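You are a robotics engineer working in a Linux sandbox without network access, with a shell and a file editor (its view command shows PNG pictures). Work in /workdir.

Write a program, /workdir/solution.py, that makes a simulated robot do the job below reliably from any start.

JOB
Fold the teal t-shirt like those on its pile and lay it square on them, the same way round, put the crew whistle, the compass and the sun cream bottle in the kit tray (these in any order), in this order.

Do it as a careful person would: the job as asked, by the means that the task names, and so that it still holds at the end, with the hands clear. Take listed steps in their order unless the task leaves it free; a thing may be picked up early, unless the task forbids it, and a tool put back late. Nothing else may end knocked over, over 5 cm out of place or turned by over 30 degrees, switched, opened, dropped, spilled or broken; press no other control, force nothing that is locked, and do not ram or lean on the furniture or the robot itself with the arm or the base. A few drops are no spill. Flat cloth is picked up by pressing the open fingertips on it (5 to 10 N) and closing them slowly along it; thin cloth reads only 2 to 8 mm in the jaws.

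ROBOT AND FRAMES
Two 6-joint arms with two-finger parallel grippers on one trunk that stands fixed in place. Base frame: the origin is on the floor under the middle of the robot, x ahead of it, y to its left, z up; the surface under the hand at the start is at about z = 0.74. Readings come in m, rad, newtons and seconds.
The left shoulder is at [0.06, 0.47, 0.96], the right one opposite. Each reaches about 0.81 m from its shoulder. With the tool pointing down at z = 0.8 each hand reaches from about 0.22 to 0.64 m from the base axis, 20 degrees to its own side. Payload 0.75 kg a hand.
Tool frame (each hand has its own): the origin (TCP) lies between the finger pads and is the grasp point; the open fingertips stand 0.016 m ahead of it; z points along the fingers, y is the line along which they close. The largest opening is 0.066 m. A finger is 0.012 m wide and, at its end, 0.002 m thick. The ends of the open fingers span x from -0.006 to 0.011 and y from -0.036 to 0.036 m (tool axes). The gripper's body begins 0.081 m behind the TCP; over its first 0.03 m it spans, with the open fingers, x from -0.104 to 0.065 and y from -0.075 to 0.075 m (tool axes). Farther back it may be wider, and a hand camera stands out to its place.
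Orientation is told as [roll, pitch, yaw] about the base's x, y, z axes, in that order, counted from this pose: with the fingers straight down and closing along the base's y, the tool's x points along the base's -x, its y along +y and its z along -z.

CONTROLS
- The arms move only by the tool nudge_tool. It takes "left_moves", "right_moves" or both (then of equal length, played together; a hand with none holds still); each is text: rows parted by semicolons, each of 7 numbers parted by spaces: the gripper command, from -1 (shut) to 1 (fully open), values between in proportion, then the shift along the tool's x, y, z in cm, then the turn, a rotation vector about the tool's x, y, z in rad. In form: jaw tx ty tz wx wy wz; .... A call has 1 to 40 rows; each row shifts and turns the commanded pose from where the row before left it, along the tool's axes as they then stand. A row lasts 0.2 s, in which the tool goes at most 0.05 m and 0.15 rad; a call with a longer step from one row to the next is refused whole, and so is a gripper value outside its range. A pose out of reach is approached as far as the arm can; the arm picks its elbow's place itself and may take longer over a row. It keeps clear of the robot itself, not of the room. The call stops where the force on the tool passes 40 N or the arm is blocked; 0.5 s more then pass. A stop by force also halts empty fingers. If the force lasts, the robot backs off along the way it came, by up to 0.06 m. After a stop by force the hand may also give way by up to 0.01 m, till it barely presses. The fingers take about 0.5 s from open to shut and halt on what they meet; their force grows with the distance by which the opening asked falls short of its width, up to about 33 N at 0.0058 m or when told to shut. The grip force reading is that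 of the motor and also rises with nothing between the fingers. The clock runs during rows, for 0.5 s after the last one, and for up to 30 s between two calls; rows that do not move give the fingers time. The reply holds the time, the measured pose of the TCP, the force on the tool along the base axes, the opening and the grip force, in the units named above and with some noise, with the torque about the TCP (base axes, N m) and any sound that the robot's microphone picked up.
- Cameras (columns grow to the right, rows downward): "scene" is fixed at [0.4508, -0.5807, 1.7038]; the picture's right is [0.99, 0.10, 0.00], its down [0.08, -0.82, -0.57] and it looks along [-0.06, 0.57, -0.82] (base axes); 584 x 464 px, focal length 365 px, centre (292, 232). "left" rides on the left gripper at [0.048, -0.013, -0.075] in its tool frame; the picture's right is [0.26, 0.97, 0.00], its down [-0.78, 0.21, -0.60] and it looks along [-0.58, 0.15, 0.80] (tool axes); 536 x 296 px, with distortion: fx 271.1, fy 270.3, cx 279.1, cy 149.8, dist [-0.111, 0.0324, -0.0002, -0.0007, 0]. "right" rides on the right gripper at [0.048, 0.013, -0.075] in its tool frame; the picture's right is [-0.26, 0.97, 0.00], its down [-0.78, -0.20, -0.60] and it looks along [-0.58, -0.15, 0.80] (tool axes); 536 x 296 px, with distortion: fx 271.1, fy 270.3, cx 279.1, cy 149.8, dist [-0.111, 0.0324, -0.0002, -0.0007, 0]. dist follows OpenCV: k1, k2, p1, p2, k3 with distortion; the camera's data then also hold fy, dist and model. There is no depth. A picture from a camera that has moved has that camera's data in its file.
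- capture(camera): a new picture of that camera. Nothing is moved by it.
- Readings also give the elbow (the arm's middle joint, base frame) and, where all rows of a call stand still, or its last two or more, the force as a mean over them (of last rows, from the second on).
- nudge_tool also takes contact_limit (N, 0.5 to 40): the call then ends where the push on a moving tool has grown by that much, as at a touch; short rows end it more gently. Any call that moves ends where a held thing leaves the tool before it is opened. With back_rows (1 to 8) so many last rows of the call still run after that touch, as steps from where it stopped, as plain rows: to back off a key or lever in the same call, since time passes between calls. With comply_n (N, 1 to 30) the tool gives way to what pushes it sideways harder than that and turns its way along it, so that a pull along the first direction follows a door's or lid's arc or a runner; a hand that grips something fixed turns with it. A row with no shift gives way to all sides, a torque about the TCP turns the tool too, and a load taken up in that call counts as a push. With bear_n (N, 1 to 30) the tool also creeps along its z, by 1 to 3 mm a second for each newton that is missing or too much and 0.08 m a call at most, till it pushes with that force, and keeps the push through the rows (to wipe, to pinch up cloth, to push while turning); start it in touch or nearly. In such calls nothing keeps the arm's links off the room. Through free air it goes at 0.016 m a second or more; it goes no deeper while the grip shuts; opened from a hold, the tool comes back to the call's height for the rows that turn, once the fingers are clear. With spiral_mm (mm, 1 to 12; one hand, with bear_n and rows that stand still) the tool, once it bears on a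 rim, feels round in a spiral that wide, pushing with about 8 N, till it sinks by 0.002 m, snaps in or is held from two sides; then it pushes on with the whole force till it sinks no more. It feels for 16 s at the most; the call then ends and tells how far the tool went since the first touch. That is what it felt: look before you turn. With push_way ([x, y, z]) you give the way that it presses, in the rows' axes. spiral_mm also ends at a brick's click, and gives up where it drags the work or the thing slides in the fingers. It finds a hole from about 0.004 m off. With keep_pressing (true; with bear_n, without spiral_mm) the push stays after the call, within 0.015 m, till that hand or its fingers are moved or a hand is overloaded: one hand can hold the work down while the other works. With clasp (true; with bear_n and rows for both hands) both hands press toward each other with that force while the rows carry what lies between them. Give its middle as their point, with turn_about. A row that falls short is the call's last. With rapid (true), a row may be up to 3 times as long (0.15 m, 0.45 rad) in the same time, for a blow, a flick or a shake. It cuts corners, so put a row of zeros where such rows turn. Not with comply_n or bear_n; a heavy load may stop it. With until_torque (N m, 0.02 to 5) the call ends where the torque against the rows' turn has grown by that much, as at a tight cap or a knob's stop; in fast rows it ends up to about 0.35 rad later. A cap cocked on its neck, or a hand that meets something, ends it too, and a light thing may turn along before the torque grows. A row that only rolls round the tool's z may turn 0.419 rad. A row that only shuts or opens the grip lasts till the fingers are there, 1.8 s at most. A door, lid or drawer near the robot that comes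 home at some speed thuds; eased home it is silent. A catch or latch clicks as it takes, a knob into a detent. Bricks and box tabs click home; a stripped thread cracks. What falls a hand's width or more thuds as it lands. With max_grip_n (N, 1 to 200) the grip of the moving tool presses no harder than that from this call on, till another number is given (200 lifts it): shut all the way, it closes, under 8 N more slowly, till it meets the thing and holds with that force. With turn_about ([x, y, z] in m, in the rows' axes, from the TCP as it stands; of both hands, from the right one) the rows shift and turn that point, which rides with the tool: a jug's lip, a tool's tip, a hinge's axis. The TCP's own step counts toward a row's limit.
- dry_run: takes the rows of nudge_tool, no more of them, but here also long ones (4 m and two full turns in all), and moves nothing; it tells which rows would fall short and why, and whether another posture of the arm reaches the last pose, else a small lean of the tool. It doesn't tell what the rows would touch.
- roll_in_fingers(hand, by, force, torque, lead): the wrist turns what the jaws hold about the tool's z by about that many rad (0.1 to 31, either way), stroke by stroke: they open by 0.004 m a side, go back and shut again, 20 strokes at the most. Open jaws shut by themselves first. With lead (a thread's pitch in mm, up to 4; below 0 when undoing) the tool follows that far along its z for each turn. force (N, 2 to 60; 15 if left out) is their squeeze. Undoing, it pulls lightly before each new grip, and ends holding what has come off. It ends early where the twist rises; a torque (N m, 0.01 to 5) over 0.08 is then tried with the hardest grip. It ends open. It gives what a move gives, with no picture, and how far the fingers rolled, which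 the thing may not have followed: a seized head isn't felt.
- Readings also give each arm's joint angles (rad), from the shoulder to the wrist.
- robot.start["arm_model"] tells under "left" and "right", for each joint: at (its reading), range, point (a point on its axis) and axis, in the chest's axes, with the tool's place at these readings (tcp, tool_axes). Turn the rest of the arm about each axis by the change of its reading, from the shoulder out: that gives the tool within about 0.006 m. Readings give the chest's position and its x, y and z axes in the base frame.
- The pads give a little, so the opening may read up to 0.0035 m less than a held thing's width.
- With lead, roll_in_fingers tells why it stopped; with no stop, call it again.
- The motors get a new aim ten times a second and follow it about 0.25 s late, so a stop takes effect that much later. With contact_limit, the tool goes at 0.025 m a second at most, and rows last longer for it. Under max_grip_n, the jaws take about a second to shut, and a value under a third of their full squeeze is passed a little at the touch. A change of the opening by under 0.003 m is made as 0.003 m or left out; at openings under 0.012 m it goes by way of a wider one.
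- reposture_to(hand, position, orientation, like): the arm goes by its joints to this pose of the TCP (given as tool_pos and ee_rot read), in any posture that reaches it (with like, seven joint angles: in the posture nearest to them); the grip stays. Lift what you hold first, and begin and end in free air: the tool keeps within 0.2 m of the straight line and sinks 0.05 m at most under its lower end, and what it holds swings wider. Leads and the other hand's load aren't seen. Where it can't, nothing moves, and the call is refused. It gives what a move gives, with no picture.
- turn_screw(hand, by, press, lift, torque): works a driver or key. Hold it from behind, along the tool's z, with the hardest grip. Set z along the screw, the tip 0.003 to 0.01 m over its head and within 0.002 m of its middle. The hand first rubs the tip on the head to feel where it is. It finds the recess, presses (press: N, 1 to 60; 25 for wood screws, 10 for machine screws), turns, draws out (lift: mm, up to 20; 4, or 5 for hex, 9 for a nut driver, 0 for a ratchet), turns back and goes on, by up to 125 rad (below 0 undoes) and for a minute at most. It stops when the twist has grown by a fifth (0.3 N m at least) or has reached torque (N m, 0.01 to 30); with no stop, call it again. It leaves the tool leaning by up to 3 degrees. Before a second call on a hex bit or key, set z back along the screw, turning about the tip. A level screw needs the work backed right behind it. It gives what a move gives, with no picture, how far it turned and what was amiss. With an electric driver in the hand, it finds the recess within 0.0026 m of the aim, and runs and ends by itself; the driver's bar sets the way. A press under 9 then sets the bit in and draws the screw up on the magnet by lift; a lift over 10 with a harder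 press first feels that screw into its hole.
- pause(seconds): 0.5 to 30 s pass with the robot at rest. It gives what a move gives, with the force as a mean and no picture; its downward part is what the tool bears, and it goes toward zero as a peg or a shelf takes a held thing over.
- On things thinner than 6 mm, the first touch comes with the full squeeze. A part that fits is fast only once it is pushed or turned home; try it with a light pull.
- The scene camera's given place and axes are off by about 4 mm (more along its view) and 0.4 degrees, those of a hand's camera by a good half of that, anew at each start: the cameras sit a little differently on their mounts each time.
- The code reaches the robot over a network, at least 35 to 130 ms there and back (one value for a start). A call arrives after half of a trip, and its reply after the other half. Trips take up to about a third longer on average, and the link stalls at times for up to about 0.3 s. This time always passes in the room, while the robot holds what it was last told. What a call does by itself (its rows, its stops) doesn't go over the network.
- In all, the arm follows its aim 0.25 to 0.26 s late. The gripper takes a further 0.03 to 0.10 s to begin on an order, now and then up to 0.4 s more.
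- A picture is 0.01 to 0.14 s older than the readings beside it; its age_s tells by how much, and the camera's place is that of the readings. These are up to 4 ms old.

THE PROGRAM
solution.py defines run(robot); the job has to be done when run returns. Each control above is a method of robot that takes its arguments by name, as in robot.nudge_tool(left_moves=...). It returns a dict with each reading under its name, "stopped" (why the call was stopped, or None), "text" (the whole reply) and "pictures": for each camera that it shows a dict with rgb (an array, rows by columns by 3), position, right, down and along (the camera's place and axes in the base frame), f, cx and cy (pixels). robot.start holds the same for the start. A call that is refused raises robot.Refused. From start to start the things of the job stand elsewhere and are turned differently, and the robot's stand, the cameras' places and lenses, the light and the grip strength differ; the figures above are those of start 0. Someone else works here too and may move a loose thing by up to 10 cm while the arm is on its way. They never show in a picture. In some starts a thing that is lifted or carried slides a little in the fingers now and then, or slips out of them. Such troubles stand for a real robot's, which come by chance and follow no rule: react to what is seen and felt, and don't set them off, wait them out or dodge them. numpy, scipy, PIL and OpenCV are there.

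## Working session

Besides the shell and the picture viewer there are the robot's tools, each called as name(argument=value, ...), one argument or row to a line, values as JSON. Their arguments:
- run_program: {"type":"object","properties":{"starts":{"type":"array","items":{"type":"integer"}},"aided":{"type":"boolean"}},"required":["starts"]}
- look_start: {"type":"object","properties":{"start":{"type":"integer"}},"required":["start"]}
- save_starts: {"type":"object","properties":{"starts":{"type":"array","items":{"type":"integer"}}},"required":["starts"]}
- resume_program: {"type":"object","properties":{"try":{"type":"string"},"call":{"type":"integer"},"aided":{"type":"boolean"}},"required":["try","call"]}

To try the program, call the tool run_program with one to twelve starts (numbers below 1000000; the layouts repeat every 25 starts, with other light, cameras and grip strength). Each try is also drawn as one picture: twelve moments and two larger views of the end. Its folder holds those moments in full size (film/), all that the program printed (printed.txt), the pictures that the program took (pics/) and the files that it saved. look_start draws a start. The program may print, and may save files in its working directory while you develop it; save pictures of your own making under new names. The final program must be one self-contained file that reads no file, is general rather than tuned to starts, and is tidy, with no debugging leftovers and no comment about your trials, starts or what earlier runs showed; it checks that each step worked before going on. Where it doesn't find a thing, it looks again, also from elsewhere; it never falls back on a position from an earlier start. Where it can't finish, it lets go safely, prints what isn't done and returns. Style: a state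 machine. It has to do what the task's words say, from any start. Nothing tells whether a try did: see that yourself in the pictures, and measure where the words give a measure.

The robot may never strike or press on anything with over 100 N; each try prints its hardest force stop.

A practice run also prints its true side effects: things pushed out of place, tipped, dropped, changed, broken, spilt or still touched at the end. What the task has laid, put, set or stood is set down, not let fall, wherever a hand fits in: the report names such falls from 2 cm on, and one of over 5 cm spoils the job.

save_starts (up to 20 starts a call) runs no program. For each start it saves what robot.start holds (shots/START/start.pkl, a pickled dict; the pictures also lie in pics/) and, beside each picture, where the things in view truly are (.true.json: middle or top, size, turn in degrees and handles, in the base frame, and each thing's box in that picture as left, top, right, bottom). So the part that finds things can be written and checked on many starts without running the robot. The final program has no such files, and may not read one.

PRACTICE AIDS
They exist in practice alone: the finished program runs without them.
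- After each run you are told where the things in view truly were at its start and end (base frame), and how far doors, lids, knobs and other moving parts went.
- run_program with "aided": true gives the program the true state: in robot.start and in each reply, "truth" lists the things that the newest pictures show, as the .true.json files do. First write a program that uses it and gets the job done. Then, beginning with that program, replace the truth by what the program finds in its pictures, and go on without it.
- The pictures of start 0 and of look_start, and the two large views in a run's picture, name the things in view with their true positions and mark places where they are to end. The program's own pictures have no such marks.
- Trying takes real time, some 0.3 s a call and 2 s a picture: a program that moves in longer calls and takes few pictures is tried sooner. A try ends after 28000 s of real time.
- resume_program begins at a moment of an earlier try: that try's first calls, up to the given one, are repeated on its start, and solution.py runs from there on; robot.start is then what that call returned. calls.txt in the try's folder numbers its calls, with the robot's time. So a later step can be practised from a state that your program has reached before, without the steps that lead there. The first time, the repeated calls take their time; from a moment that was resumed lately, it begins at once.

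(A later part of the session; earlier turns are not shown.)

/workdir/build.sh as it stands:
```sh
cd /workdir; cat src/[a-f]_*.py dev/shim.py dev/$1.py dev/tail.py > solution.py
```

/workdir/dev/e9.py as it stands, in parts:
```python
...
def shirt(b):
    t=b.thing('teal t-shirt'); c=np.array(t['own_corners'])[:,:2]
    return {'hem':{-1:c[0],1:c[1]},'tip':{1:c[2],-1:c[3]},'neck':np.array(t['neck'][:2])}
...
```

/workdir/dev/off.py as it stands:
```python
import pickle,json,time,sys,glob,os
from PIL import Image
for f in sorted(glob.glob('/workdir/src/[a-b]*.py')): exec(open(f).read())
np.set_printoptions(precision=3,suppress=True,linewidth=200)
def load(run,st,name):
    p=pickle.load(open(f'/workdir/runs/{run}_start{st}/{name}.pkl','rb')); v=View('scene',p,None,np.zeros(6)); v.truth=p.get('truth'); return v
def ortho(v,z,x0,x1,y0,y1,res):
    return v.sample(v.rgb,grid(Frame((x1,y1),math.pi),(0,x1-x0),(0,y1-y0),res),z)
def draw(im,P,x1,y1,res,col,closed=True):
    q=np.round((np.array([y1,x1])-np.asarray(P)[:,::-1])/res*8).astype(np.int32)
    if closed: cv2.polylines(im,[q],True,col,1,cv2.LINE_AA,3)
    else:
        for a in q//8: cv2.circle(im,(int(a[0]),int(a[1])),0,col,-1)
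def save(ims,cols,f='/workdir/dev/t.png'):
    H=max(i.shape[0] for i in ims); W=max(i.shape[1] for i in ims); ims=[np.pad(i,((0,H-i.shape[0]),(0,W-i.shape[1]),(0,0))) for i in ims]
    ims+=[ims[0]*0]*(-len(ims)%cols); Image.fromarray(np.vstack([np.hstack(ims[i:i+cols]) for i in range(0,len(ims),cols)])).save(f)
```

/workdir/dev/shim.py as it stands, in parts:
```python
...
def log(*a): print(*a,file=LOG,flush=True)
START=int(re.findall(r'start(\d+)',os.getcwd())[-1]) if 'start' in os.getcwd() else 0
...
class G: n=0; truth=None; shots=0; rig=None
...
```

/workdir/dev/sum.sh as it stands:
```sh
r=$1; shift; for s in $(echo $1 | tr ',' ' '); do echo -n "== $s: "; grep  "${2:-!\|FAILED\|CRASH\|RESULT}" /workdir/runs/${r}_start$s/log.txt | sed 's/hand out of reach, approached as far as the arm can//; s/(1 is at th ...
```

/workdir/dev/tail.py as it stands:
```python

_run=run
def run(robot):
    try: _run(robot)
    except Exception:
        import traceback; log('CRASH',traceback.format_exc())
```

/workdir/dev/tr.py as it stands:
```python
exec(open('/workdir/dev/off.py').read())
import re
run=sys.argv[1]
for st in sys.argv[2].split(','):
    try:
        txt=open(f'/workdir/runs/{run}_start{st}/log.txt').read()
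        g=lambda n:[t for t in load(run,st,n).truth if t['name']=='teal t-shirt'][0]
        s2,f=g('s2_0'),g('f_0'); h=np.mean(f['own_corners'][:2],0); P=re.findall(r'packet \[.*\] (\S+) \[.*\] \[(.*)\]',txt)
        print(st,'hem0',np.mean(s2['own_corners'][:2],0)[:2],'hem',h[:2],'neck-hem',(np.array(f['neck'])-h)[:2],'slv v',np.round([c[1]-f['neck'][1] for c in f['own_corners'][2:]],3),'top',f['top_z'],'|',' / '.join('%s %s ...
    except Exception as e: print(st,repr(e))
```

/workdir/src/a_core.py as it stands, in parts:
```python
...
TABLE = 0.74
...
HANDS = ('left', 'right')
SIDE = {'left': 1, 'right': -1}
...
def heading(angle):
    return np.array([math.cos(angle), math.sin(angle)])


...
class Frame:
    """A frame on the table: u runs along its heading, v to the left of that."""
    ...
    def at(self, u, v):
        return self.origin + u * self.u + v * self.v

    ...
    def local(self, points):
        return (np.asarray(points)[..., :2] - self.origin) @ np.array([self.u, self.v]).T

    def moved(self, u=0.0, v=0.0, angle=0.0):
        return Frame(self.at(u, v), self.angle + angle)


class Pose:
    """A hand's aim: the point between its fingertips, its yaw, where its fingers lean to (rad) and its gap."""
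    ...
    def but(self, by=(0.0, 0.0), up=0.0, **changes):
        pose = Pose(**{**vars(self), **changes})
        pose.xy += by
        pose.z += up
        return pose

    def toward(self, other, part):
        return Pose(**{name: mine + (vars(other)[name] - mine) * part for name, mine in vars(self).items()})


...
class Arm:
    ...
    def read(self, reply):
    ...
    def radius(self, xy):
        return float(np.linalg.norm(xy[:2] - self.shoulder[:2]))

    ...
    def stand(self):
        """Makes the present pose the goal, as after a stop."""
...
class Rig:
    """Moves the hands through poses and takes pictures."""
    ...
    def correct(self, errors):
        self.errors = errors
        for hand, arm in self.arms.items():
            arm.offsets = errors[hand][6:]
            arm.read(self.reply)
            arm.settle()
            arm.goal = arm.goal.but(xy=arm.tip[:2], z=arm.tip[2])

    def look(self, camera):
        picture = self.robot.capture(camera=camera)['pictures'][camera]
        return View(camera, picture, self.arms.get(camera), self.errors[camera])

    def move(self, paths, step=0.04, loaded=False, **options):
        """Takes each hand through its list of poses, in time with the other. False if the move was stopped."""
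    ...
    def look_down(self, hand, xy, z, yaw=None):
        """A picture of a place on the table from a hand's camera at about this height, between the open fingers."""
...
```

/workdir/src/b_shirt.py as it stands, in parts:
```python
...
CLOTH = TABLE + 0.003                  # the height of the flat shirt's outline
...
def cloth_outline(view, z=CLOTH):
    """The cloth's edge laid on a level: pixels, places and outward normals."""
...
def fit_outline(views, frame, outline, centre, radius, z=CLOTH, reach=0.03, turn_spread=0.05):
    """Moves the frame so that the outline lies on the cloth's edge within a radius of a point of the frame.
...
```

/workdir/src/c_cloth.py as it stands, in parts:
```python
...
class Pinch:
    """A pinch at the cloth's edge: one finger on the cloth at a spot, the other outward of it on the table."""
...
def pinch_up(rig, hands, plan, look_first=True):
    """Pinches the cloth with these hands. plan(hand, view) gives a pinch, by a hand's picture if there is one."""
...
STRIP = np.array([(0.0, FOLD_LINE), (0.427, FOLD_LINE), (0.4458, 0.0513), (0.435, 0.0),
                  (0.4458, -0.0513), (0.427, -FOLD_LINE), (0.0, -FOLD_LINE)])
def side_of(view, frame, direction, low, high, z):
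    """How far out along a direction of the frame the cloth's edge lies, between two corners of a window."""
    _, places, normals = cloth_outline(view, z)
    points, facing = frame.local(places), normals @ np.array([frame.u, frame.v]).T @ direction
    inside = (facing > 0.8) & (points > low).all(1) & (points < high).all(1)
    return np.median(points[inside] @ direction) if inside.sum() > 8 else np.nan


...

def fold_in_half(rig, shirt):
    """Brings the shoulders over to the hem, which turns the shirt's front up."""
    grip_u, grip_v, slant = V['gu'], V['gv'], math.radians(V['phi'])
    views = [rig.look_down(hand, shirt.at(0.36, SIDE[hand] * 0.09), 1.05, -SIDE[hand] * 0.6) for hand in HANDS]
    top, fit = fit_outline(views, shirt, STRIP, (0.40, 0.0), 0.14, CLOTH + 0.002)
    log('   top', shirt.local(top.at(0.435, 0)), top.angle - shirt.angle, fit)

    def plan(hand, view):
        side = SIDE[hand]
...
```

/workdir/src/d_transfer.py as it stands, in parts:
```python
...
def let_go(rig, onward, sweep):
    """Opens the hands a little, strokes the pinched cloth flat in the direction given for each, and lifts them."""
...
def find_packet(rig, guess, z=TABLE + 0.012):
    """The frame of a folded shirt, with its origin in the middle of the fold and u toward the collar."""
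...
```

run_program(
  starts=[1,5,9,19,18,20,12,7,10,2],
  aided=true,
)

```text
start 1: the program ran to its end; ended at 158 s after 86 calls; force stops 0; side effects: none; picture: runs/021_start1/film.png
truly, at the start (base frame, m): teal t-shirt middle [0.461, 0.05, 0.742], its own corners (two of the hem, then the upper outer ends) [[0.23, -0.117, 0.742], [0.23, 0.216, 0.742], [0.576, 0.302, 0.743], [0.576, -0.202, 0.743]], the middle of its top edge [0.664, 0.05, 0.742], 100% lying open; crew whistle middle [0.236, 0.548, 0.75], turned -21.0 degrees; kit tray top [0.318, 0.34, 0.744], turned -88.0 degrees; compass middle [0.388, 0.487, 0.749], turned 152.0 degrees; sun cream bottle middle [0.611, -0.25, 0.783], turned -87.0 degrees; kit tray middle [0.318, 0.34, 0.757], turned -88.0 degrees; folded teal t-shirt middle [0.338, -0.302, 0.771], turned -91.0 degrees; folded teal t-shirt middle [0.336, -0.3, 0.75], turned -94.0 degrees
truly, at the end (base frame, m): teal t-shirt middle [0.351, -0.309, 0.793], its own corners (two of the hem, then the upper outer ends) [[0.428, -0.285, 0.791], [0.419, -0.345, 0.79], [0.398, -0.284, 0.79], [0.385, -0.347, 0.796]], the middle of its top edge [0.456, -0.317, 0.762], 28% lying open; crew whistle middle [0.236, 0.548, 0.75], turned -21.0 degrees; kit tray top [0.318, 0.34, 0.744], turned -88.0 degrees; compass middle [0.388, 0.487, 0.749], turned 152.0 degrees; sun cream bottle middle [0.611, -0.25, 0.783], turned -87.0 degrees; kit tray middle [0.318, 0.34, 0.757], turned -88.0 degrees; folded teal t-shirt middle [0.338, -0.307, 0.771], turned -92.0 degrees

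start 5: the program ran to its end; ended at 158 s after 85 calls; force stops 0; side effects: none; picture: runs/021_start5/film.png
truly, at the start (base frame, m): teal t-shirt middle [0.461, 0.05, 0.742], its own corners (two of the hem, then the upper outer ends) [[0.229, -0.117, 0.742], [0.23, 0.216, 0.742], [0.576, 0.302, 0.743], [0.576, -0.203, 0.743]], the middle of its top edge [0.664, 0.05, 0.742], 100% lying open; crew whistle middle [0.578, 0.361, 0.75], turned -48.0 degrees; kit tray top [0.316, 0.346, 0.744], turned -89.0 degrees; compass middle [0.392, 0.502, 0.749], turned 116.0 degrees; sun cream bottle middle [0.645, -0.343, 0.783], turned -10.0 degrees; kit tray middle [0.316, 0.346, 0.757], turned -89.0 degrees; folded teal t-shirt middle [0.357, -0.295, 0.771], turned -99.0 degrees; folded teal t-shirt middle [0.355, -0.297, 0.75], turned -101.0 degrees
truly, at the end (base frame, m): teal t-shirt middle [0.376, -0.308, 0.797], its own corners (two of the hem, then the upper outer ends) [[0.437, -0.304, 0.795], [0.427, -0.332, 0.789], [0.427, -0.296, 0.792], [0.396, -0.348, 0.8]], the middle of its top edge [0.383, -0.327, 0.814], 24% lying open; crew whistle middle [0.578, 0.361, 0.75], turned -48.0 degrees; kit tray top [0.316, 0.346, 0.744], turned -89.0 degrees; compass middle [0.392, 0.502, 0.749], turned 116.0 degrees; sun cream bottle middle [0.645, -0.343, 0.783], turned -10.0 degrees; kit tray middle [0.316, 0.346, 0.757], turned -89.0 degrees; folded teal t-shirt middle [0.357, -0.295, 0.771], turned -99.0 degrees; folded teal t-shirt middle [0.355, -0.297, 0.75], turned -101.0 degrees

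start 9: the program ran to its end; ended at 158 s after 87 calls; force stops 0; side effects: none; picture: runs/021_start9/film.png
truly, at the start (base frame, m): teal t-shirt middle [0.461, 0.05, 0.742], its own corners (two of the hem, then the upper outer ends) [[0.229, -0.117, 0.742], [0.23, 0.216, 0.742], [0.576, 0.302, 0.743], [0.576, -0.203, 0.743]], the middle of its top edge [0.664, 0.05, 0.742], 100% lying open; crew whistle middle [0.267, 0.516, 0.75], turned -11.0 degrees; kit tray top [0.363, 0.368, 0.744], turned -123.0 degrees; compass middle [0.333, 0.638, 0.749], turned 39.0 degrees; sun cream bottle middle [0.577, -0.355, 0.783], turned 83.0 degrees; kit tray middle [0.363, 0.368, 0.757], turned -123.0 degrees; folded teal t-shirt middle [0.352, -0.295, 0.771], turned -100.0 degrees; folded teal t-shirt middle [0.35, -0.296, 0.75], turned -103.0 degrees
truly, at the end (base frame, m): teal t-shirt middle [0.342, -0.307, 0.795], its own corners (two of the hem, then the upper outer ends) [[0.428, -0.302, 0.797], [0.417, -0.341, 0.791], [0.377, -0.273, 0.796], [0.371, -0.362, 0.796]], the middle of its top edge [0.448, -0.324, 0.783], 26% lying open; crew whistle middle [0.267, 0.516, 0.75], turned -11.0 degrees; kit tray top [0.363, 0.368, 0.744], turned -123.0 degrees; compass middle [0.333, 0.638, 0.749], turned 39.0 degrees; sun cream bottle middle [0.577, -0.355, 0.783], turned 83.0 degrees; kit tray middle [0.363, 0.368, 0.757], turned -123.0 degrees; folded teal t-shirt middle [0.351, -0.296, 0.771], turned -100.0 degrees; folded teal t-shirt middle [0.35, -0.296, 0.75], turned -103.0 degrees

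start 19: the program ran to its end; ended at 155 s after 85 calls; force stops 0; side effects: none; picture: runs/021_start19/film.png
truly, at the start (base frame, m): teal t-shirt middle [0.461, 0.05, 0.742], its own corners (two of the hem, then the upper outer ends) [[0.229, -0.117, 0.742], [0.23, 0.216, 0.742], [0.576, 0.302, 0.743], [0.576, -0.203, 0.743]], the middle of its top edge [0.664, 0.05, 0.742], 100% lying open; crew whistle middle [0.378, 0.521, 0.75], turned -171.0 degrees; kit tray top [0.339, 0.381, 0.744], turned -110.0 degrees; compass middle [0.302, 0.588, 0.749], turned -1.0 degrees; sun cream bottle middle [0.699, -0.309, 0.783], turned -34.0 degrees; kit tray middle [0.339, 0.381, 0.757], turned -110.0 degrees; folded teal t-shirt middle [0.402, -0.342, 0.771], turned -106.0 degrees; folded teal t-shirt middle [0.401, -0.339, 0.75], turned -109.0 degrees
truly, at the end (base frame, m): teal t-shirt middle [0.405, -0.358, 0.795], its own corners (two of the hem, then the upper outer ends) [[0.47, -0.36, 0.79], [0.458, -0.395, 0.79], [0.467, -0.332, 0.79], [0.417, -0.433, 0.801]], the middle of its top edge [0.512, -0.398, 0.769], 26% lying open; crew whistle middle [0.378, 0.521, 0.75], turned -171.0 degrees; kit tray top [0.339, 0.381, 0.744], turned -110.0 degrees; compass middle [0.302, 0.588, 0.749], turned -1.0 degrees; sun cream bottle middle [0.699, -0.309, 0.783], turned -34.0 degrees; kit tray middle [0.339, 0.381, 0.757], turned -110.0 degrees; folded teal t-shirt middle [0.402, -0.342, 0.771], turned -106.0 degrees; folded teal t-shirt middle [0.401, -0.339, 0.75], turned -109.0 degrees

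start 18: the program ran to its end; ended at 112 s after 75 calls; force stops 0; side effects: none; picture: runs/021_start18/film.png
truly, at the start (base frame, m): teal t-shirt middle [0.411, 0.0, 0.742], its own corners (two of the hem, then the upper outer ends) [[0.179, -0.167, 0.742], [0.18, 0.166, 0.742], [0.526, 0.252, 0.743], [0.526, -0.253, 0.743]], the middle of its top edge [0.614, 0.0, 0.742], 100% lying open; crew whistle middle [0.587, 0.302, 0.75], turned 105.0 degrees; compass middle [0.325, 0.589, 0.749], turned 21.0 degrees; sun cream bottle middle [0.534, -0.298, 0.783], turned -43.0 degrees; kit tray middle [0.313, 0.385, 0.757], turned -81.0 degrees
truly, at the end (base frame, m): teal t-shirt middle [0.468, 0.051, 0.749], its own corners (two of the hem, then the upper outer ends) [[0.27, -0.019, 0.757], [0.247, 0.022, 0.751], [0.576, -0.005, 0.763], [0.54, 0.118, 0.763]], the middle of its top edge [0.61, 0.129, 0.742], 45% lying open; crew whistle middle [0.587, 0.302, 0.75], turned 105.0 degrees; kit tray top [0.313, 0.385, 0.744], turned -81.0 degrees; compass middle [0.325, 0.589, 0.749], turned 21.0 degrees; sun cream bottle middle [0.534, -0.298, 0.783], turned -43.0 degrees; folded teal t-shirt middle [0.305, -0.382, 0.771], turned -89.0 degrees; kit tray middle [0.313, 0.385, 0.757], turned -81.0 degrees; folded teal t-shirt middle [0.303, -0.38, 0.75], turned -92.0 degrees

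start 20: the program ran to its end; ended at 152 s after 83 calls; force stops 0; side effects: none; picture: runs/021_start20/film.png
truly, at the start (base frame, m): teal t-shirt middle [0.461, -0.05, 0.742], its own corners (two of the hem, then the upper outer ends) [[0.229, -0.217, 0.742], [0.23, 0.116, 0.742], [0.576, 0.202, 0.743], [0.576, -0.303, 0.743]], the middle of its top edge [0.664, -0.05, 0.742], 100% lying open; crew whistle middle [0.281, 0.403, 0.75], turned 14.0 degrees; kit tray top [0.525, 0.41, 0.744], turned 168.0 degrees; compass middle [0.383, 0.48, 0.749], turned 83.0 degrees; sun cream bottle middle [0.638, -0.316, 0.783], turned 172.0 degrees; kit tray middle [0.525, 0.41, 0.757], turned 168.0 degrees
truly, at the end (base frame, m): teal t-shirt middle [0.435, -0.436, 0.796], its own corners (two of the hem, then the upper outer ends) [[0.493, -0.428, 0.794], [0.491, -0.468, 0.79], [0.503, -0.4, 0.794], [0.462, -0.508, 0.795]], the middle of its top edge [0.447, -0.468, 0.805], 24% lying open; kit tray top [0.525, 0.41, 0.744], turned 168.0 degrees; compass middle [0.383, 0.48, 0.749], turned 83.0 degrees; sun cream bottle middle [0.638, -0.316, 0.783], turned 172.0 degrees; folded teal t-shirt middle [0.416, -0.439, 0.771], turned -93.0 degrees; folded teal t-shirt middle [0.414, -0.439, 0.75], turned -96.0 degrees; kit tray middle [0.525, 0.41, 0.757], turned 168.0 degrees

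start 12: the program ran to its end; ended at 152 s after 88 calls; force stops 0; side effects: none; picture: runs/021_start12/film.png
truly, at the start (base frame, m): teal t-shirt middle [0.461, 0.05, 0.742], its own corners (two of the hem, then the upper outer ends) [[0.229, -0.117, 0.742], [0.23, 0.216, 0.742], [0.576, 0.302, 0.743], [0.576, -0.203, 0.743]], the middle of its top edge [0.664, 0.05, 0.742], 100% lying open; crew whistle middle [0.47, 0.489, 0.75], turned 68.0 degrees; kit tray top [0.333, 0.372, 0.744], turned -15.0 degrees; compass middle [0.325, 0.584, 0.749], turned -53.0 degrees; sun cream bottle middle [0.564, -0.266, 0.783], turned -154.0 degrees; kit tray middle [0.333, 0.372, 0.757], turned -15.0 degrees; folded teal t-shirt middle [0.345, -0.293, 0.771], turned -90.0 degrees; folded teal t-shirt middle [0.344, -0.291, 0.75], turned -93.0 degrees
truly, at the end (base frame, m): teal t-shirt middle [0.364, -0.301, 0.794], its own corners (two of the hem, then the upper outer ends) [[0.46, -0.274, 0.791], [0.445, -0.326, 0.792], [0.397, -0.313, 0.794], [0.373, -0.364, 0.795]], the middle of its top edge [0.465, -0.331, 0.773], 27% lying open; crew whistle middle [0.47, 0.489, 0.75], turned 68.0 degrees; kit tray top [0.333, 0.372, 0.744], turned -15.0 degrees; compass middle [0.325, 0.584, 0.749], turned -53.0 degrees; sun cream bottle middle [0.564, -0.266, 0.783], turned -154.0 degrees; kit tray middle [0.333, 0.372, 0.757], turned -15.0 degrees; folded teal t-shirt middle [0.345, -0.293, 0.771], turned -90.0 degrees; folded teal t-shirt middle [0.344, -0.291, 0.75], turned -93.0 degrees

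start 7: the program ran to its end; ended at 160 s after 87 calls; force stops 0; side effects: none; picture: runs/021_start7/film.png
truly, at the start (base frame, m): teal t-shirt middle [0.461, 0.05, 0.742], its own corners (two of the hem, then the upper outer ends) [[0.229, -0.117, 0.742], [0.23, 0.216, 0.742], [0.576, 0.302, 0.743], [0.576, -0.203, 0.743]], the middle of its top edge [0.664, 0.05, 0.742], 100% lying open; crew whistle middle [0.577, 0.355, 0.75], turned -175.0 degrees; kit tray top [0.316, 0.36, 0.744], turned -91.0 degrees; compass middle [0.41, 0.532, 0.749], turned 24.0 degrees; sun cream bottle middle [0.609, -0.262, 0.783], turned -82.0 degrees; kit tray middle [0.316, 0.36, 0.757], turned -91.0 degrees; folded teal t-shirt middle [0.353, -0.32, 0.771], turned -83.0 degrees; folded teal t-shirt middle [0.353, -0.313, 0.75], turned -86.0 degrees
truly, at the end (base frame, m): teal t-shirt middle [0.369, -0.329, 0.796], its own corners (two of the hem, then the upper outer ends) [[0.449, -0.297, 0.792], [0.443, -0.344, 0.789], [0.412, -0.278, 0.79], [0.415, -0.37, 0.795]], the middle of its top edge [0.38, -0.344, 0.808], 22% lying open; crew whistle middle [0.577, 0.355, 0.75], turned -175.0 degrees; kit tray top [0.316, 0.36, 0.744], turned -91.0 degrees; compass middle [0.41, 0.532, 0.749], turned 24.0 degrees; sun cream bottle middle [0.609, -0.262, 0.783], turned -82.0 degrees; kit tray middle [0.316, 0.36, 0.757], turned -91.0 degrees; folded teal t-shirt middle [0.353, -0.321, 0.771], turned -84.0 degrees; folded teal t-shirt middle [0.353, -0.313, 0.75], turned -86.0 degrees

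start 10: the program ran to its end; ended at 153 s after 85 calls; force stops 0; side effects: none; picture: runs/021_start10/film.png
truly, at the start (base frame, m): teal t-shirt middle [0.411, 0.05, 0.742], its own corners (two of the hem, then the upper outer ends) [[0.18, -0.117, 0.742], [0.18, 0.216, 0.742], [0.526, 0.302, 0.743], [0.526, -0.202, 0.743]], the middle of its top edge [0.614, 0.05, 0.742], 100% lying open; crew whistle middle [0.306, 0.505, 0.75], turned -61.0 degrees; kit tray top [0.274, 0.337, 0.744], turned -87.0 degrees; compass middle [0.448, 0.362, 0.749], turned -50.0 degrees; sun cream bottle middle [0.591, -0.23, 0.783], turned 27.0 degrees; kit tray middle [0.274, 0.337, 0.757], turned -87.0 degrees; folded teal t-shirt middle [0.314, -0.321, 0.771], turned -74.0 degrees; folded teal t-shirt middle [0.312, -0.313, 0.75], turned -76.0 degrees
truly, at the end (base frame, m): teal t-shirt middle [0.342, -0.314, 0.796], its own corners (two of the hem, then the upper outer ends) [[0.415, -0.256, 0.791], [0.415, -0.336, 0.791], [0.389, -0.328, 0.787], [0.351, -0.338, 0.802]], the middle of its top edge [0.357, -0.349, 0.808], 25% lying open; crew whistle middle [0.306, 0.505, 0.75], turned -61.0 degrees; compass middle [0.448, 0.362, 0.749], turned -50.0 degrees; sun cream bottle middle [0.591, -0.23, 0.783], turned 27.0 degrees; folded teal t-shirt middle [0.314, -0.324, 0.771], turned -75.0 degrees; folded teal t-shirt middle [0.312, -0.314, 0.75], turned -76.0 degrees; kit tray middle [0.274, 0.337, 0.757], turned -87.0 degrees

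start 2: the program ran to its end; ended at 154 s after 85 calls; force stops 0; side effects: none; picture: runs/021_start2/film.png
truly, at the start (base frame, m): teal t-shirt middle [0.461, 0.05, 0.742], its own corners (two of the hem, then the upper outer ends) [[0.229, -0.117, 0.742], [0.23, 0.216, 0.742], [0.576, 0.302, 0.743], [0.576, -0.203, 0.743]], the middle of its top edge [0.664, 0.05, 0.742], 100% lying open; crew whistle middle [0.455, 0.477, 0.75], turned 179.0 degrees; kit tray top [0.309, 0.404, 0.744], turned -83.0 degrees; compass middle [0.462, 0.535, 0.749], turned -172.0 degrees; sun cream bottle middle [0.626, -0.336, 0.783], turned 150.0 degrees; kit tray middle [0.309, 0.404, 0.757], turned -83.0 degrees; folded teal t-shirt middle [0.367, -0.329, 0.771], turned -104.0 degrees; folded teal t-shirt middle [0.365, -0.327, 0.75], turned -107.0 degrees
truly, at the end (base frame, m): teal t-shirt middle [0.356, -0.335, 0.794], its own corners (two of the hem, then the upper outer ends) [[0.459, -0.313, 0.793], [0.434, -0.395, 0.792], [0.404, -0.31, 0.788], [0.356, -0.373, 0.795]], the middle of its top edge [0.458, -0.38, 0.783], 28% lying open; crew whistle middle [0.455, 0.477, 0.75], turned 179.0 degrees; kit tray top [0.309, 0.404, 0.744], turned -83.0 degrees; compass middle [0.462, 0.535, 0.749], turned -172.0 degrees; sun cream bottle middle [0.626, -0.336, 0.783], turned 150.0 degrees; kit tray middle [0.309, 0.404, 0.757], turned -83.0 degrees; folded teal t-shirt middle [0.366, -0.333, 0.771], turned -103.0 degrees; folded teal t-shirt middle [0.365, -0.328, 0.75], turned -107.0 degrees
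```

```bash
cd /workdir && N=170 python dev/show.py 021 1,5,9,19,18,20,12,7,10,2 8 s2_0:0.42:0.03:0.27:0.745 look_down_r2:c:0.16:0.755 look_down_r3:c:0.16:0.755 look_down_r4:p:0.16:0.79; python dev/tr.py 021 1,5,9,19,18,20,12,7,10,2; bash dev/sum.sh 021 1,5,9,19,18,20,12,7,10,2 '!\|FAILED\|CRASH'
```

```text
1 hem0 [0.199 0.04 ] hem [0.294 0.054] neck-hem [0.042 0.007] slv v [-0.034  0.029] top 0.799 | 0.051 0.092 0.094 0.184 / 0.233 0.092 0.092 0.181 / 0.011 0.092 0.103 0.219
5 hem0 [0.196 0.046] hem [0.289 0.051] neck-hem [ 0.043 -0.   ] slv v [-0.021  0.034] top 0.803 | -0.033 0.093 0.095 nan / 0.251 0.093 0.093 0.188 / -0.088 0.092 0.103 0.212
9 hem0 [0.203 0.049] hem [0.294 0.063] neck-hem [-0.031 -0.008] slv v [-0.029  0.058] top 0.778 | 0.081 0.092 0.092 0.216 / 0.114 0.091 0.091 0.208 / 0.075 0.094 0.097 0.208
19 hem0 [0.197 0.046] hem [0.282 0.055] neck-hem [ 0.045 -0.008] slv v [-0.037  0.072] top 0.8 | 0.039 0.079 0.091 0.196 / 0.224 0.091 0.079 0.197 / 0.006 0.092 0.091 0.222
18 FileNotFoundError(2, 'No such file or directory')
20 hem0 [ 0.198 -0.052] hem [ 0.294 -0.046] neck-hem [0.043 0.005] slv v [-0.057  0.051] top 0.797 | 0.037 0.089 0.089 0.201 / -0.255 0.089 0.087 0.193 / -0.049 0.096 0.093 0.225
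12 hem0 [0.198 0.038] hem [0.285 0.039] neck-hem [0.047 0.024] slv v [-0.005  0.04 ] top 0.801 | -0.056 0.086 0.091 0.197 / 0.149 0.09 0.089 0.192 / -0.074 0.092 0.097 0.23
7 hem0 [0.197 0.047] hem [0.272 0.052] neck-hem [0.066 0.001] slv v [-0.044  0.038] top 0.797 | 0.043 0.089 0.09 0.191 / 0.226 0.089 0.09 0.186 / -0.03 0.093 0.093 0.209
10 hem0 [0.187 0.043] hem [0.274 0.034] neck-hem [0.061 0.018] slv v [0.009 0.01 ] top 0.793 | 0.027 0.104 0.093 0.187 / 0.162 0.097 0.094 0.183 / 0.003 0.099 0.106 0.216
2 hem0 [0.19  0.035] hem [0.284 0.04 ] neck-hem [0.024 0.02 ] slv v [-0.051  0.024] top 0.792 | 0.07 0.094 0.095 0.197 / 0.078 0.093 0.097 0.212 / 0.05 0.093 0.109 0.212
== 1: 
== 5: 
== 9: 
== 19: 
== 18: FAILED the cloth could not be pinched|
== 20: 
== 12: 
== 7: 
== 10: 
== 2: 
```

View /workdir/dev/t.png

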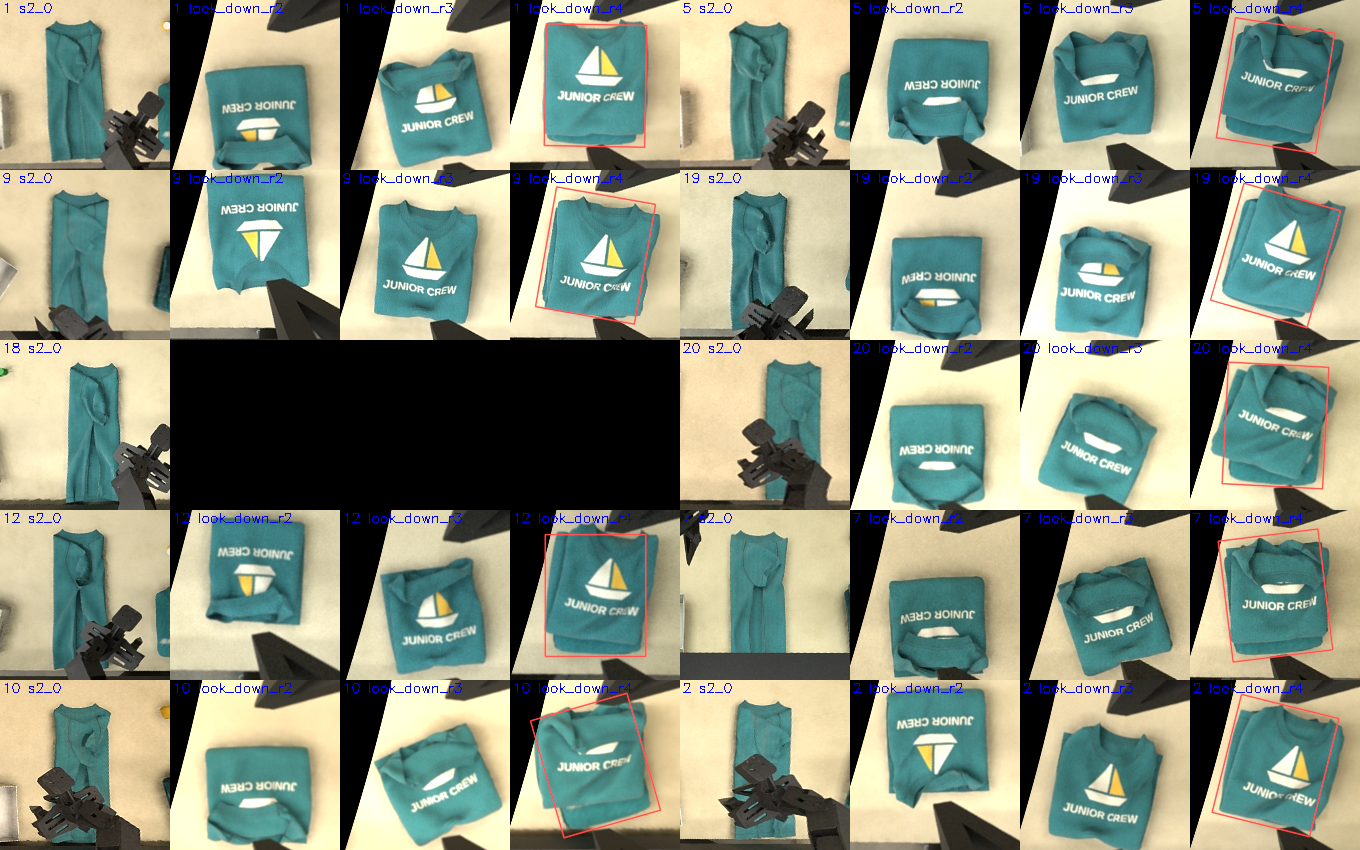

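```bash
cd /workdir && grep -n "s2_" runs/021_start{1,12,7,18}/log.txt | cut -c1-60; sed -n '/s2_0/,$p' runs/021_start18/log.txt | cut -c1-130 | head -30; sed -n 38,44p runs/021_start1/calls.txt | cut -c1-100; python -c "
import pickle
m=pickle.load(open('shots/0/start.pkl','rb'))['arm_model']
print(m['left']['range'],m['right']['range'])"
```

```text
runs/021_start1/log.txt:56:     s2_0 c43 [[0.197, 0.016, 0.7
runs/021_start12/log.txt:58:     s2_0 c44 [[0.195, 0.017, 0.
runs/021_start7/log.txt:55:     s2_0 c43 [[0.195, 0.027, 0.7
runs/021_start18/log.txt:54:     s2_0 c41 [[0.195, -0.018, 0
     s2_0 c41 [[0.195, -0.018, 0.757], [0.182, 0.026, 0.751], [0.486, -0.006, 0.758], [0.502, 0.038, 0.759]] [0.605, -0.001, 0.742
look_down  c42 t=74/459 l [0.485 0.132 0.956] e=[ 1. -1.  6.] tilt=9 F=[-0.  1. -2.] gap=0.0637 
look_down  c44 t=78/464 r [ 0.484 -0.13   0.953] e=[ 1. -1.  3.] tilt=9 F=[7. 5. 1.] gap=0.066 
   top [ 0.4254 -0.0026] -0.0040579763994213185 [0.136 0.276]
hover      c46 t=81/469 l [0.588 0.084 0.8  ] e=[-3.  2. -5.] tilt=25 F=[ 1. -2.  2.] gap=0.0497 
hover      c46 t=81/469 r [ 0.587 -0.08   0.805] e=[-4. -0.  0.] tilt=26 F=[2. 2. 2.] gap=0.0502 
press_and_ c47 t=82/471 l [0.591 0.08  0.771] e=[-1. -1.  0.] tilt=26 F=[-8.  5.  2.] gap=0.0497 
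press_and_ c47 t=82/471 r [ 0.59  -0.081  0.772] e=[-1. -1.  1.] tilt=25 F=[-10.  -6.   1.] gap=0.0502 
press_and_ c48 t=83/484 l [0.598 0.076 0.747] e=[ 7. -5. 15.] tilt=28 F=[-8.  5. 10.] gap=0.0499 
press_and_ c48 t=83/484 r [ 0.599 -0.074  0.748] e=[ 8.  6. 16.] tilt=28 F=[-10.  -6.  11.] gap=0.0504 
press_and_ c49 t=84/495 l [0.6   0.075 0.747] e=[ 9. -6. 20.] tilt=28 F=[-8.  6. 12.] gap=0.0499 
press_and_ c50 t=86/521 l [0.585 0.059 0.748] e=[11. -4. 23.] tilt=28 F=[ 6. -2.  4.] gap=0.0031 
press_and_ c50 t=86/521 r [ 0.586 -0.061  0.749] e=[13.  2. 19.] tilt=28 F=[11.  6.  4.] gap=0.0 
PINCH half {'l': 0.0031, 'r': 0.0}
pinch_up   c51 t=87/535 r [ 0.595 -0.078  0.762] e=[ 4.  2. -1.] tilt=26 F=[ 9.  7. -4.] gap=0.0497 
hover      c52 t=88/548 r [ 0.591 -0.081  0.803] e=[-0. -1. -2.] tilt=25 F=[-2. -0. -3.] gap=0.0497 
press_and_ c54 t=89/564 r [ 0.59  -0.079  0.777] e=[-1.  1.  4.] tilt=26 F=[3. 1. 2.] gap=0.0497 
press_and_ c55 t=91/587 r [ 0.596 -0.078  0.746] e=[ 5.  2. 13.] tilt=27 F=[-12.  -9.  14.] gap=0.0494 
press_and_ c56 t=92/610 r [ 0.584 -0.063  0.747] e=[11. -0. 17.] tilt=28 F=[11.  5.  3.] gap=0.0 
PINCH half {'r': 0.0}
pinch_up   c57 t=93/623 r [ 0.59  -0.082  0.76 ] e=[-1. -2. -5.] tilt=25 F=[-0. -0. -3.] gap=0.0504 
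hover      c58 t=94/635 r [ 0.592 -0.079  0.808] e=[1. 1. 2.] tilt=26 F=[-0. -1. -4.] gap=0.0504 
press_and_ c60 t=96/650 r [ 0.588 -0.079  0.772] e=[-2.  1.  1.] tilt=26 F=[3. 1. 2.] gap=0.0504 
press_and_ c61 t=97/670 r [ 0.599 -0.076  0.746] e=[ 8.  4. 14.] tilt=28 F=[-10.  -6.  10.] gap=0.0504 
press_and_ c62 t=98/682 r [ 0.6   -0.075  0.746] e=[10.  5. 19.] tilt=28 F=[-7. -4. 10.] gap=0.0507 
press_and_ c63 t=100/698 r [ 0.587 -0.063  0.746] e=[13. -1. 21.] tilt=28 F=[11.  6.  6.] gap=0.0 
PINCH half {'r': 0.0}
pinch_up   c64 t=101/709 r [ 0.592 -0.083  0.758] e=[ 1. -3. -5.] tilt=26 F=[-0. -1. -5.] gap=0.0499 
hover      c65 t=102/718 r [ 0.592 -0.078  0.809] e=[1. 2. 4.] tilt=27 F=[ 2.  2. -2.] gap=0.0499 
press_and_ c67 t=103/732 r [ 0.59  -0.08   0.774] e=[-1. -0.  1.] tilt=26 F=[-11.  -6.   1.] gap=0.0499 
38 52.7 s nudge_tool
39 56.3 s nudge_tool
40 58.5 s nudge_tool
41 61.7 s nudge_tool
42 65.1 s nudge_tool
43 67.2 s nudge_tool
44 70.0 s nudge_tool
[[-3.05433, 3.05433], [-1.81514, 1.22173], [0.0, 0.0], [0.03491, 3.10669], [-3.05433, 3.05433], [-1.8326, 2.19911], [-3.05433, 3.05433]] [[-3.05433, 3.05433], [-1.81514, 1.22173], [0.0, 0.0], [0.03491, 3.10669], [-3.05433, 3.05433], [-1.8326, 2.19911], [-3.05433, 3.05433]]
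```

```bash
cd /workdir && N=420 python dev/show.py 021 18 3 look_down_r1:0.57:0:0.13:0.745 half_r0 half_r1 half_r2 s6_0:0.5:0:0.2:0.745; grep PINCH runs/02[01]_start*/log.txt | grep -c . ; grep PINCH runs/0{19,20,21}_start*/log.txt | grep ": 0.0[,}]\|: 0.000\|: 0.001[0-2]" | cut -c6-80
```

```text
103
019_start1/log.txt:PINCH hem {'l': 0.0023, 'r': 0.0}
019_start20/log.txt:PINCH swing {'r': 0.0}
019_start20/log.txt:PINCH swing {'r': 0.0}
019_start20/log.txt:PINCH swing {'r': 0.0}
019_start20/log.txt:PINCH swing {'r': 0.0}
021_start18/log.txt:PINCH half {'l': 0.0031, 'r': 0.0}
021_start18/log.txt:PINCH half {'r': 0.0}
021_start18/log.txt:PINCH half {'r': 0.0}
021_start18/log.txt:PINCH half {'r': 0.0}
```

View /workdir/dev/t.png

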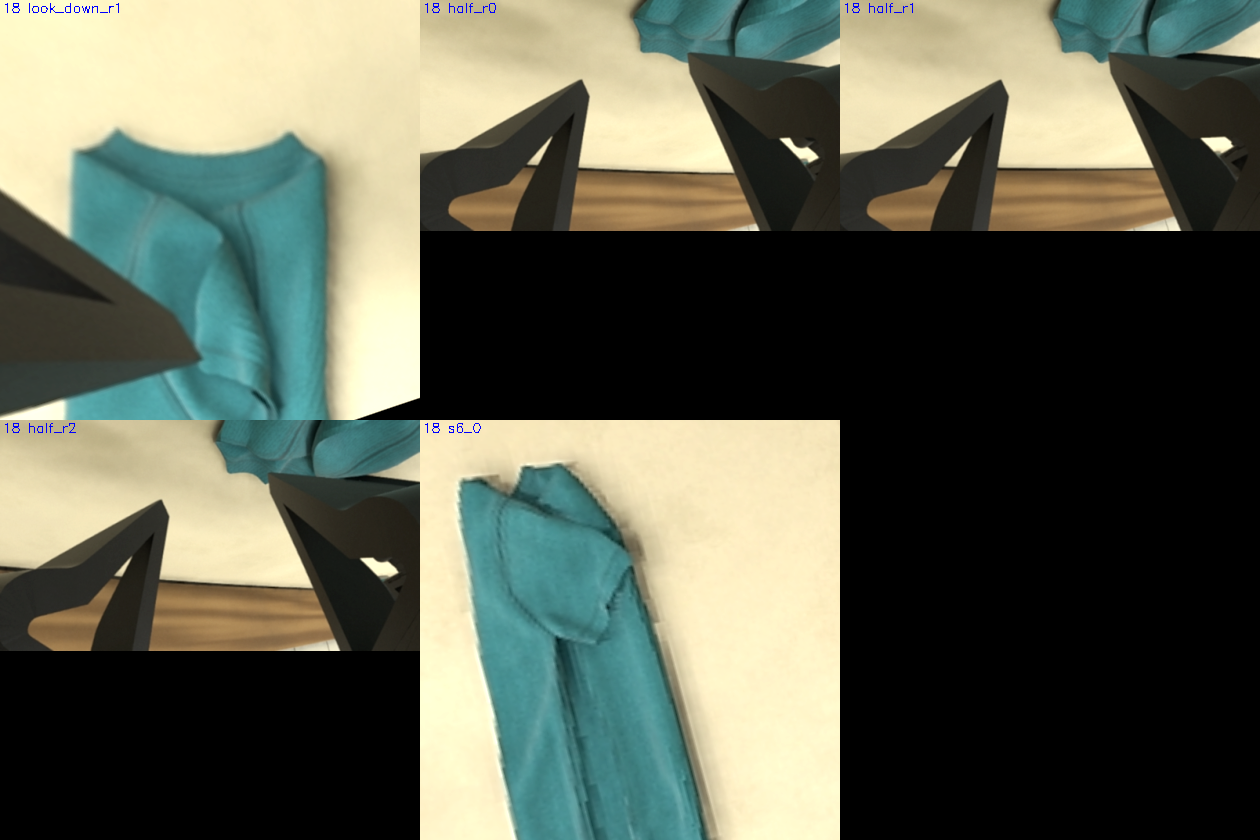

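```bash
cd /workdir && cat > dev/wid.py <<'E'
exec(open('/workdir/dev/off.py').read()); V={}
exec(open('/workdir/src/c_cloth.py').read())
run=sys.argv[1]
for st in sys.argv[2].split(','):
    p=pickle.load(open(f'runs/{run}_start{st}/shirt.pkl','rb')); f=Frame(p['origin'],p['angle']); out=[]
    for side,n in ((1,'look_down_l0'),(-1,'look_down_r1')):
        v=load(run,st,n); s=load(run,st,'s2_0')
        for vv,(a,b) in ((v,(0.38,0.415)),(v,(0.3,0.34)),(v,(0.2,0.25)),(s,(0.1,0.15)),(s,(0.01,0.06))):
            out.append(side_of(vv,f,(0,side),(a,min(side*0.04,side*0.14)),(b,max(side*0.04,side*0.14)),0.746))
    print(st,np.round(np.array(out[:5])*1000),np.round(np.array(out[5:])*1000))
E
python dev/wid.py 021 1,5,9,19,18,20,12,7,10,2; python dev/wid.py 020 1,5,9,19,18,20,12,7,10,2;  N=220 python dev/show.py 021 1,5,9,19,20,12,7,10,2 6 look_down_r1:0.52:0.03:0.15:0.747 look_down_l0:0.52:0.03:0.15:0.747
```

```text
1 [93. 92. nan 92. 84.] [78. 76. nan 85. nan]
5 [77. 83. nan 93. 86.] [92. 85. nan nan nan]
9 [80. 84. nan 87. nan] [91. 83. nan 89. 94.]
19 [76. 77. nan 91. 90.] [86. 80. nan nan nan]
18 [70. 71. nan 83. 88.] [75. 75. nan 76. nan]
20 [78. 82. nan nan 80.] [87. 84. nan nan nan]
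12 [79. 76. nan 86. 85.] [75. 78. nan nan nan]
7 [89. 90. nan 87. nan] [89. 80. nan 87. nan]
10 [81. 75. nan nan nan] [84. 85. nan 97. nan]
2 [77. 82. nan nan 82.] [ 89.  85.  nan  nan 110.]
1 [ 87.  90.  nan  99. 103.] [84. 82. nan 81. nan]
5 [77. 85. nan 98. 93.] [95. 89. nan nan nan]
9 [82. 83. nan 93. nan] [101.  96.  nan 104.  97.]
19 [82. 84. nan 98. 94.] [88. 86. nan nan nan]
18 [83. 86. nan 94. 91.] [87. 88. nan 79. nan]
20 [89. 90. nan nan 86.] [ 90.  87.  nan 100.  nan]
12 [85. 83. nan 93. 93.] [88. 80. nan nan nan]
7 [88. 90. nan 92. nan] [89. 85. nan 95. nan]
10 [88. 89. nan nan nan] [103.  93.  nan 108.  nan]
2 [90. 94. nan nan 87.] [ 98.  93.  nan  nan 109.]
```

View /workdir/dev/t.png

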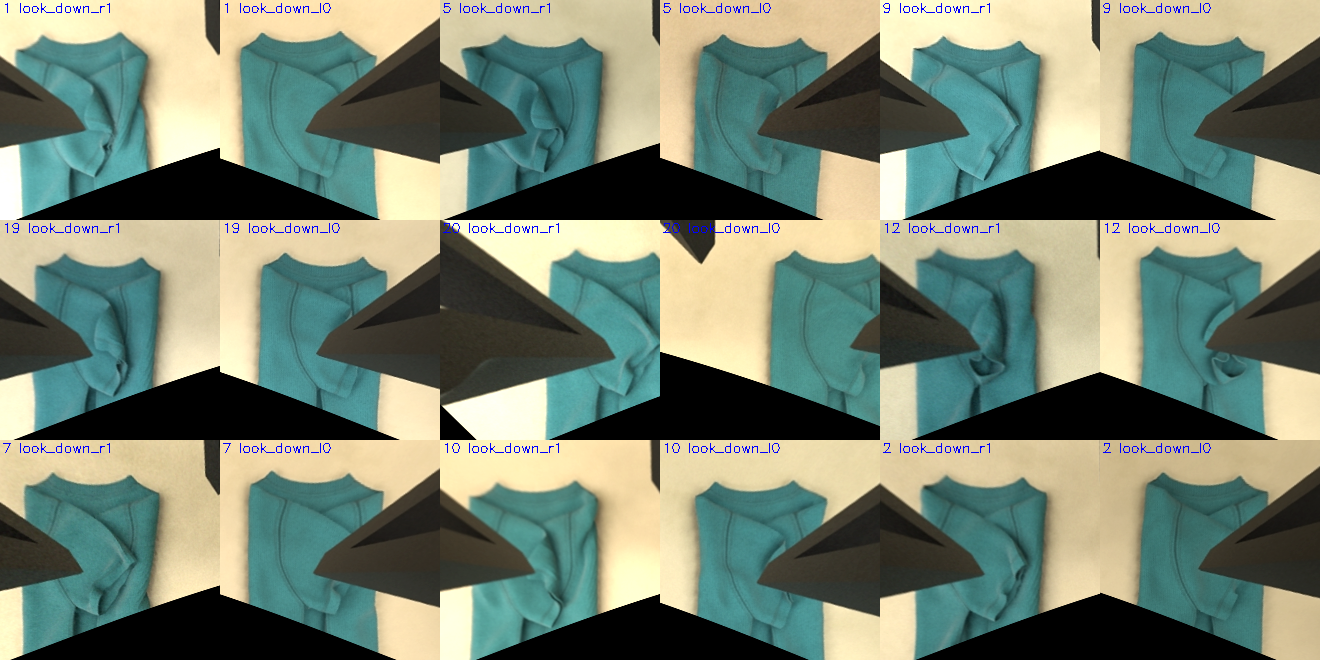

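```bash
cd /workdir && python - <<'E'
s=open('src/c_cloth.py').read()
a=s.index("def fold_in_half")
s=s[:a]+'''def corner_of(view, guess, outward, z=CLOTH + 0.002):
    """The point of the cloth's edge near the guess that lies farthest outward, or the guess if too little is seen."""
    places = cloth_outline(view, z)[1]
    places = places[np.linalg.norm(places - guess, axis=1) < 0.05]
    if len(places) < 15:
        return guess
    reach = places @ outward
    return places[reach > np.sort(reach)[-3] - 0.003].mean(0)


def fold_in_half(rig, shirt):
    """Brings the shoulders over to the hem, which turns the shirt's front up."""
    slant = math.radians(V['phi'])
    views = {hand: rig.look_down(hand, shirt.at(0.36, SIDE[hand] * 0.09), 1.05, -SIDE[hand] * 0.6) for hand in HANDS}
    top, fit = fit_outline(views.values(), shirt, STRIP, (0.435, 0.0), 0.08, CLOTH + 0.002, turn_spread=0.01)
    log('   top', shirt.local(top.at(0.435, 0)), top.angle - shirt.angle, fit)

    def plan(hand, view):
        side = SIDE[hand]
        outward, inward = heading(top.angle + side * slant), heading(top.angle + side * (slant - math.pi / 2))
        corner = corner_of(view or views[hand], top.at(0.43, side * 0.088), heading(top.angle + side * 0.95))
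        spot = corner - V['inset'] * outward
        log('   corner', top.local(corner), top.local(spot))
        tilt = np.clip(5.6 * (rig.arms[hand].radius(spot + outward * 0.025) - 0.59), 0.45, 0.66)
        return Pinch(spot, outward, top.angle + side * (slant - math.pi / 2), V['inset'] + 0.014, inward * tilt - outward * 0.02, 14.0, 0.012)

    G.tag = 'half'
    pinch_up(rig, HANDS, plan, look_first=False)
    begin = {hand: rig.arms[hand].goal for hand in HANDS}
    strip = Frame(shirt.origin, math.atan2(*(top.at(0.42, 0) - shirt.origin)[::-1]))
    grips = {hand: strip.local(rig.arms[hand].tip) for hand in HANDS}
    length = np.mean([grip[0] for grip in grips.values()])
    crest = V['crest'] - strip.origin[0]
    hem = crest - 0.28

    def held(hand, u, height, part):
        side = SIDE[hand]
        end = Pose((0, 0), 0, strip.angle + side * math.radians(V['yend']), -side * strip.v * V['lam'] + strip.u * V['back'])
        return begin[hand].toward(end, part).but(xy=strip.at(u, grips[hand][1] + side * V['wide'] * min(1, 0.5 + part)), z=TABLE + height)

    path = [(length, 0.03, 0.0), (length - 0.01, 0.11, 0.2), (crest, 0.21, 0.5)] + [(hem + u, h, p) for u, h, p in V['path']]
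    rig.move({hand: [held(hand, *place) for place in path] for hand in HANDS}, step=0.03)
    rig.look('scene', 's3_'); rig.look('left', 'held_l')
    let_go(rig, {hand: -strip.u for hand in HANDS}, V['sweep'])
    rig.move({hand: [Pose((0.34, strip.origin[1] + SIDE[hand] * 0.3), 0.95, gap=0.04)] for hand in HANDS})
    return strip.moved(u=hem + 0.208, angle=math.pi)
'''
open('src/c_cloth.py','w').write(s)
E
cat > dev/e16.py <<'E'
import json
PA=[(0.20,0.205,0.7),(0.12,0.13,1),(0.05,0.055,1),(0.02,0.033,1)]
PB=[(0.20,0.205,0.7),(0.14,0.12,1),(0.08,0.048,1),(0.02,0.033,1)]
PC=[(0.17,0.205,0.8),(0.10,0.135,1),(0.055,0.06,1),(0.025,0.033,1)]
B=dict(phi=45,inset=0.037,yend=-45,lam=0.42,back=0.0,wide=0.006,rgap=0.025,sweep=0.03,sup=-0.004,crest=0.575,path=PA)
q=open('/workdir/dev/queue.txt').read().split('\n'); open('/workdir/dev/queue.txt','w').write('\n'.join(q[1:]))
V=dict(B,**eval('dict(%s)'%q[0]))
def run(robot):
    d=f'/workdir/runs/020_start{START}/'; rig=Rig(robot); rig.correct(pickle.load(open(d+'errors.pkl','rb'))); log('VAR',q[0])
    for h in HANDS: rig.arms[h].stand()
    p=pickle.load(open(d+'shirt.pkl','rb'))
    try:
        packet=fold_in_half(rig,Frame(p['origin'],p['angle']))
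        packet,length,width=find_packet(rig,packet); rig.look('scene','f_')
    except Failed as e: log('FAILED',e)
E
bash build.sh e16; grep -n "s2_" runs/020_start{1,12,7,19}/log.txt | cut -c1-60
printf 'path=PA\npath=PB\npath=PC\npath=PA,yend=-75\n' > dev/queue.txt
```

```text
runs/020_start1/log.txt:56:     s2_0 c43 [[0.209, 0.019, 0.7
runs/020_start12/log.txt:57:     s2_0 c44 [[0.194, 0.009, 0.
runs/020_start7/log.txt:56:     s2_0 c43 [[0.199, 0.011, 0.7
runs/020_start19/log.txt:59:     s2_0 c44 [[0.193, 0.022, 0.
```

resume_program(
  try="020_start12",
  call=44,
  aided=true,
)

```text
start 12: the program ran to its end; ended at 93 s after 18 calls; force stops 0; side effects: none; picture: runs/022_start12/film.png
truly, at the start (base frame, m): teal t-shirt middle [0.461, 0.05, 0.742], its own corners (two of the hem, then the upper outer ends) [[0.229, -0.117, 0.742], [0.23, 0.216, 0.742], [0.576, 0.302, 0.743], [0.576, -0.203, 0.743]], the middle of its top edge [0.664, 0.05, 0.742], 100% lying open; crew whistle middle [0.47, 0.489, 0.75], turned 68.0 degrees; kit tray top [0.333, 0.372, 0.744], turned -15.0 degrees; compass middle [0.325, 0.584, 0.749], turned -53.0 degrees; sun cream bottle middle [0.564, -0.266, 0.783], turned -154.0 degrees; kit tray middle [0.333, 0.372, 0.757], turned -15.0 degrees; folded teal t-shirt middle [0.345, -0.293, 0.771], turned -90.0 degrees; folded teal t-shirt middle [0.344, -0.291, 0.75], turned -93.0 degrees
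truly, at the end (base frame, m): teal t-shirt middle [0.364, 0.04, 0.753], its own corners (two of the hem, then the upper outer ends) [[0.279, 0.009, 0.75], [0.287, 0.071, 0.752], [0.319, 0.015, 0.747], [0.34, 0.079, 0.76]], the middle of its top edge [0.303, 0.064, 0.777], 26% lying open; crew whistle middle [0.47, 0.489, 0.75], turned 68.0 degrees; compass middle [0.325, 0.584, 0.749], turned -53.0 degrees; sun cream bottle middle [0.564, -0.266, 0.783], turned -154.0 degrees; kit tray middle [0.333, 0.372, 0.757], turned -15.0 degrees; folded teal t-shirt middle [0.345, -0.293, 0.771], turned -90.0 degrees
```

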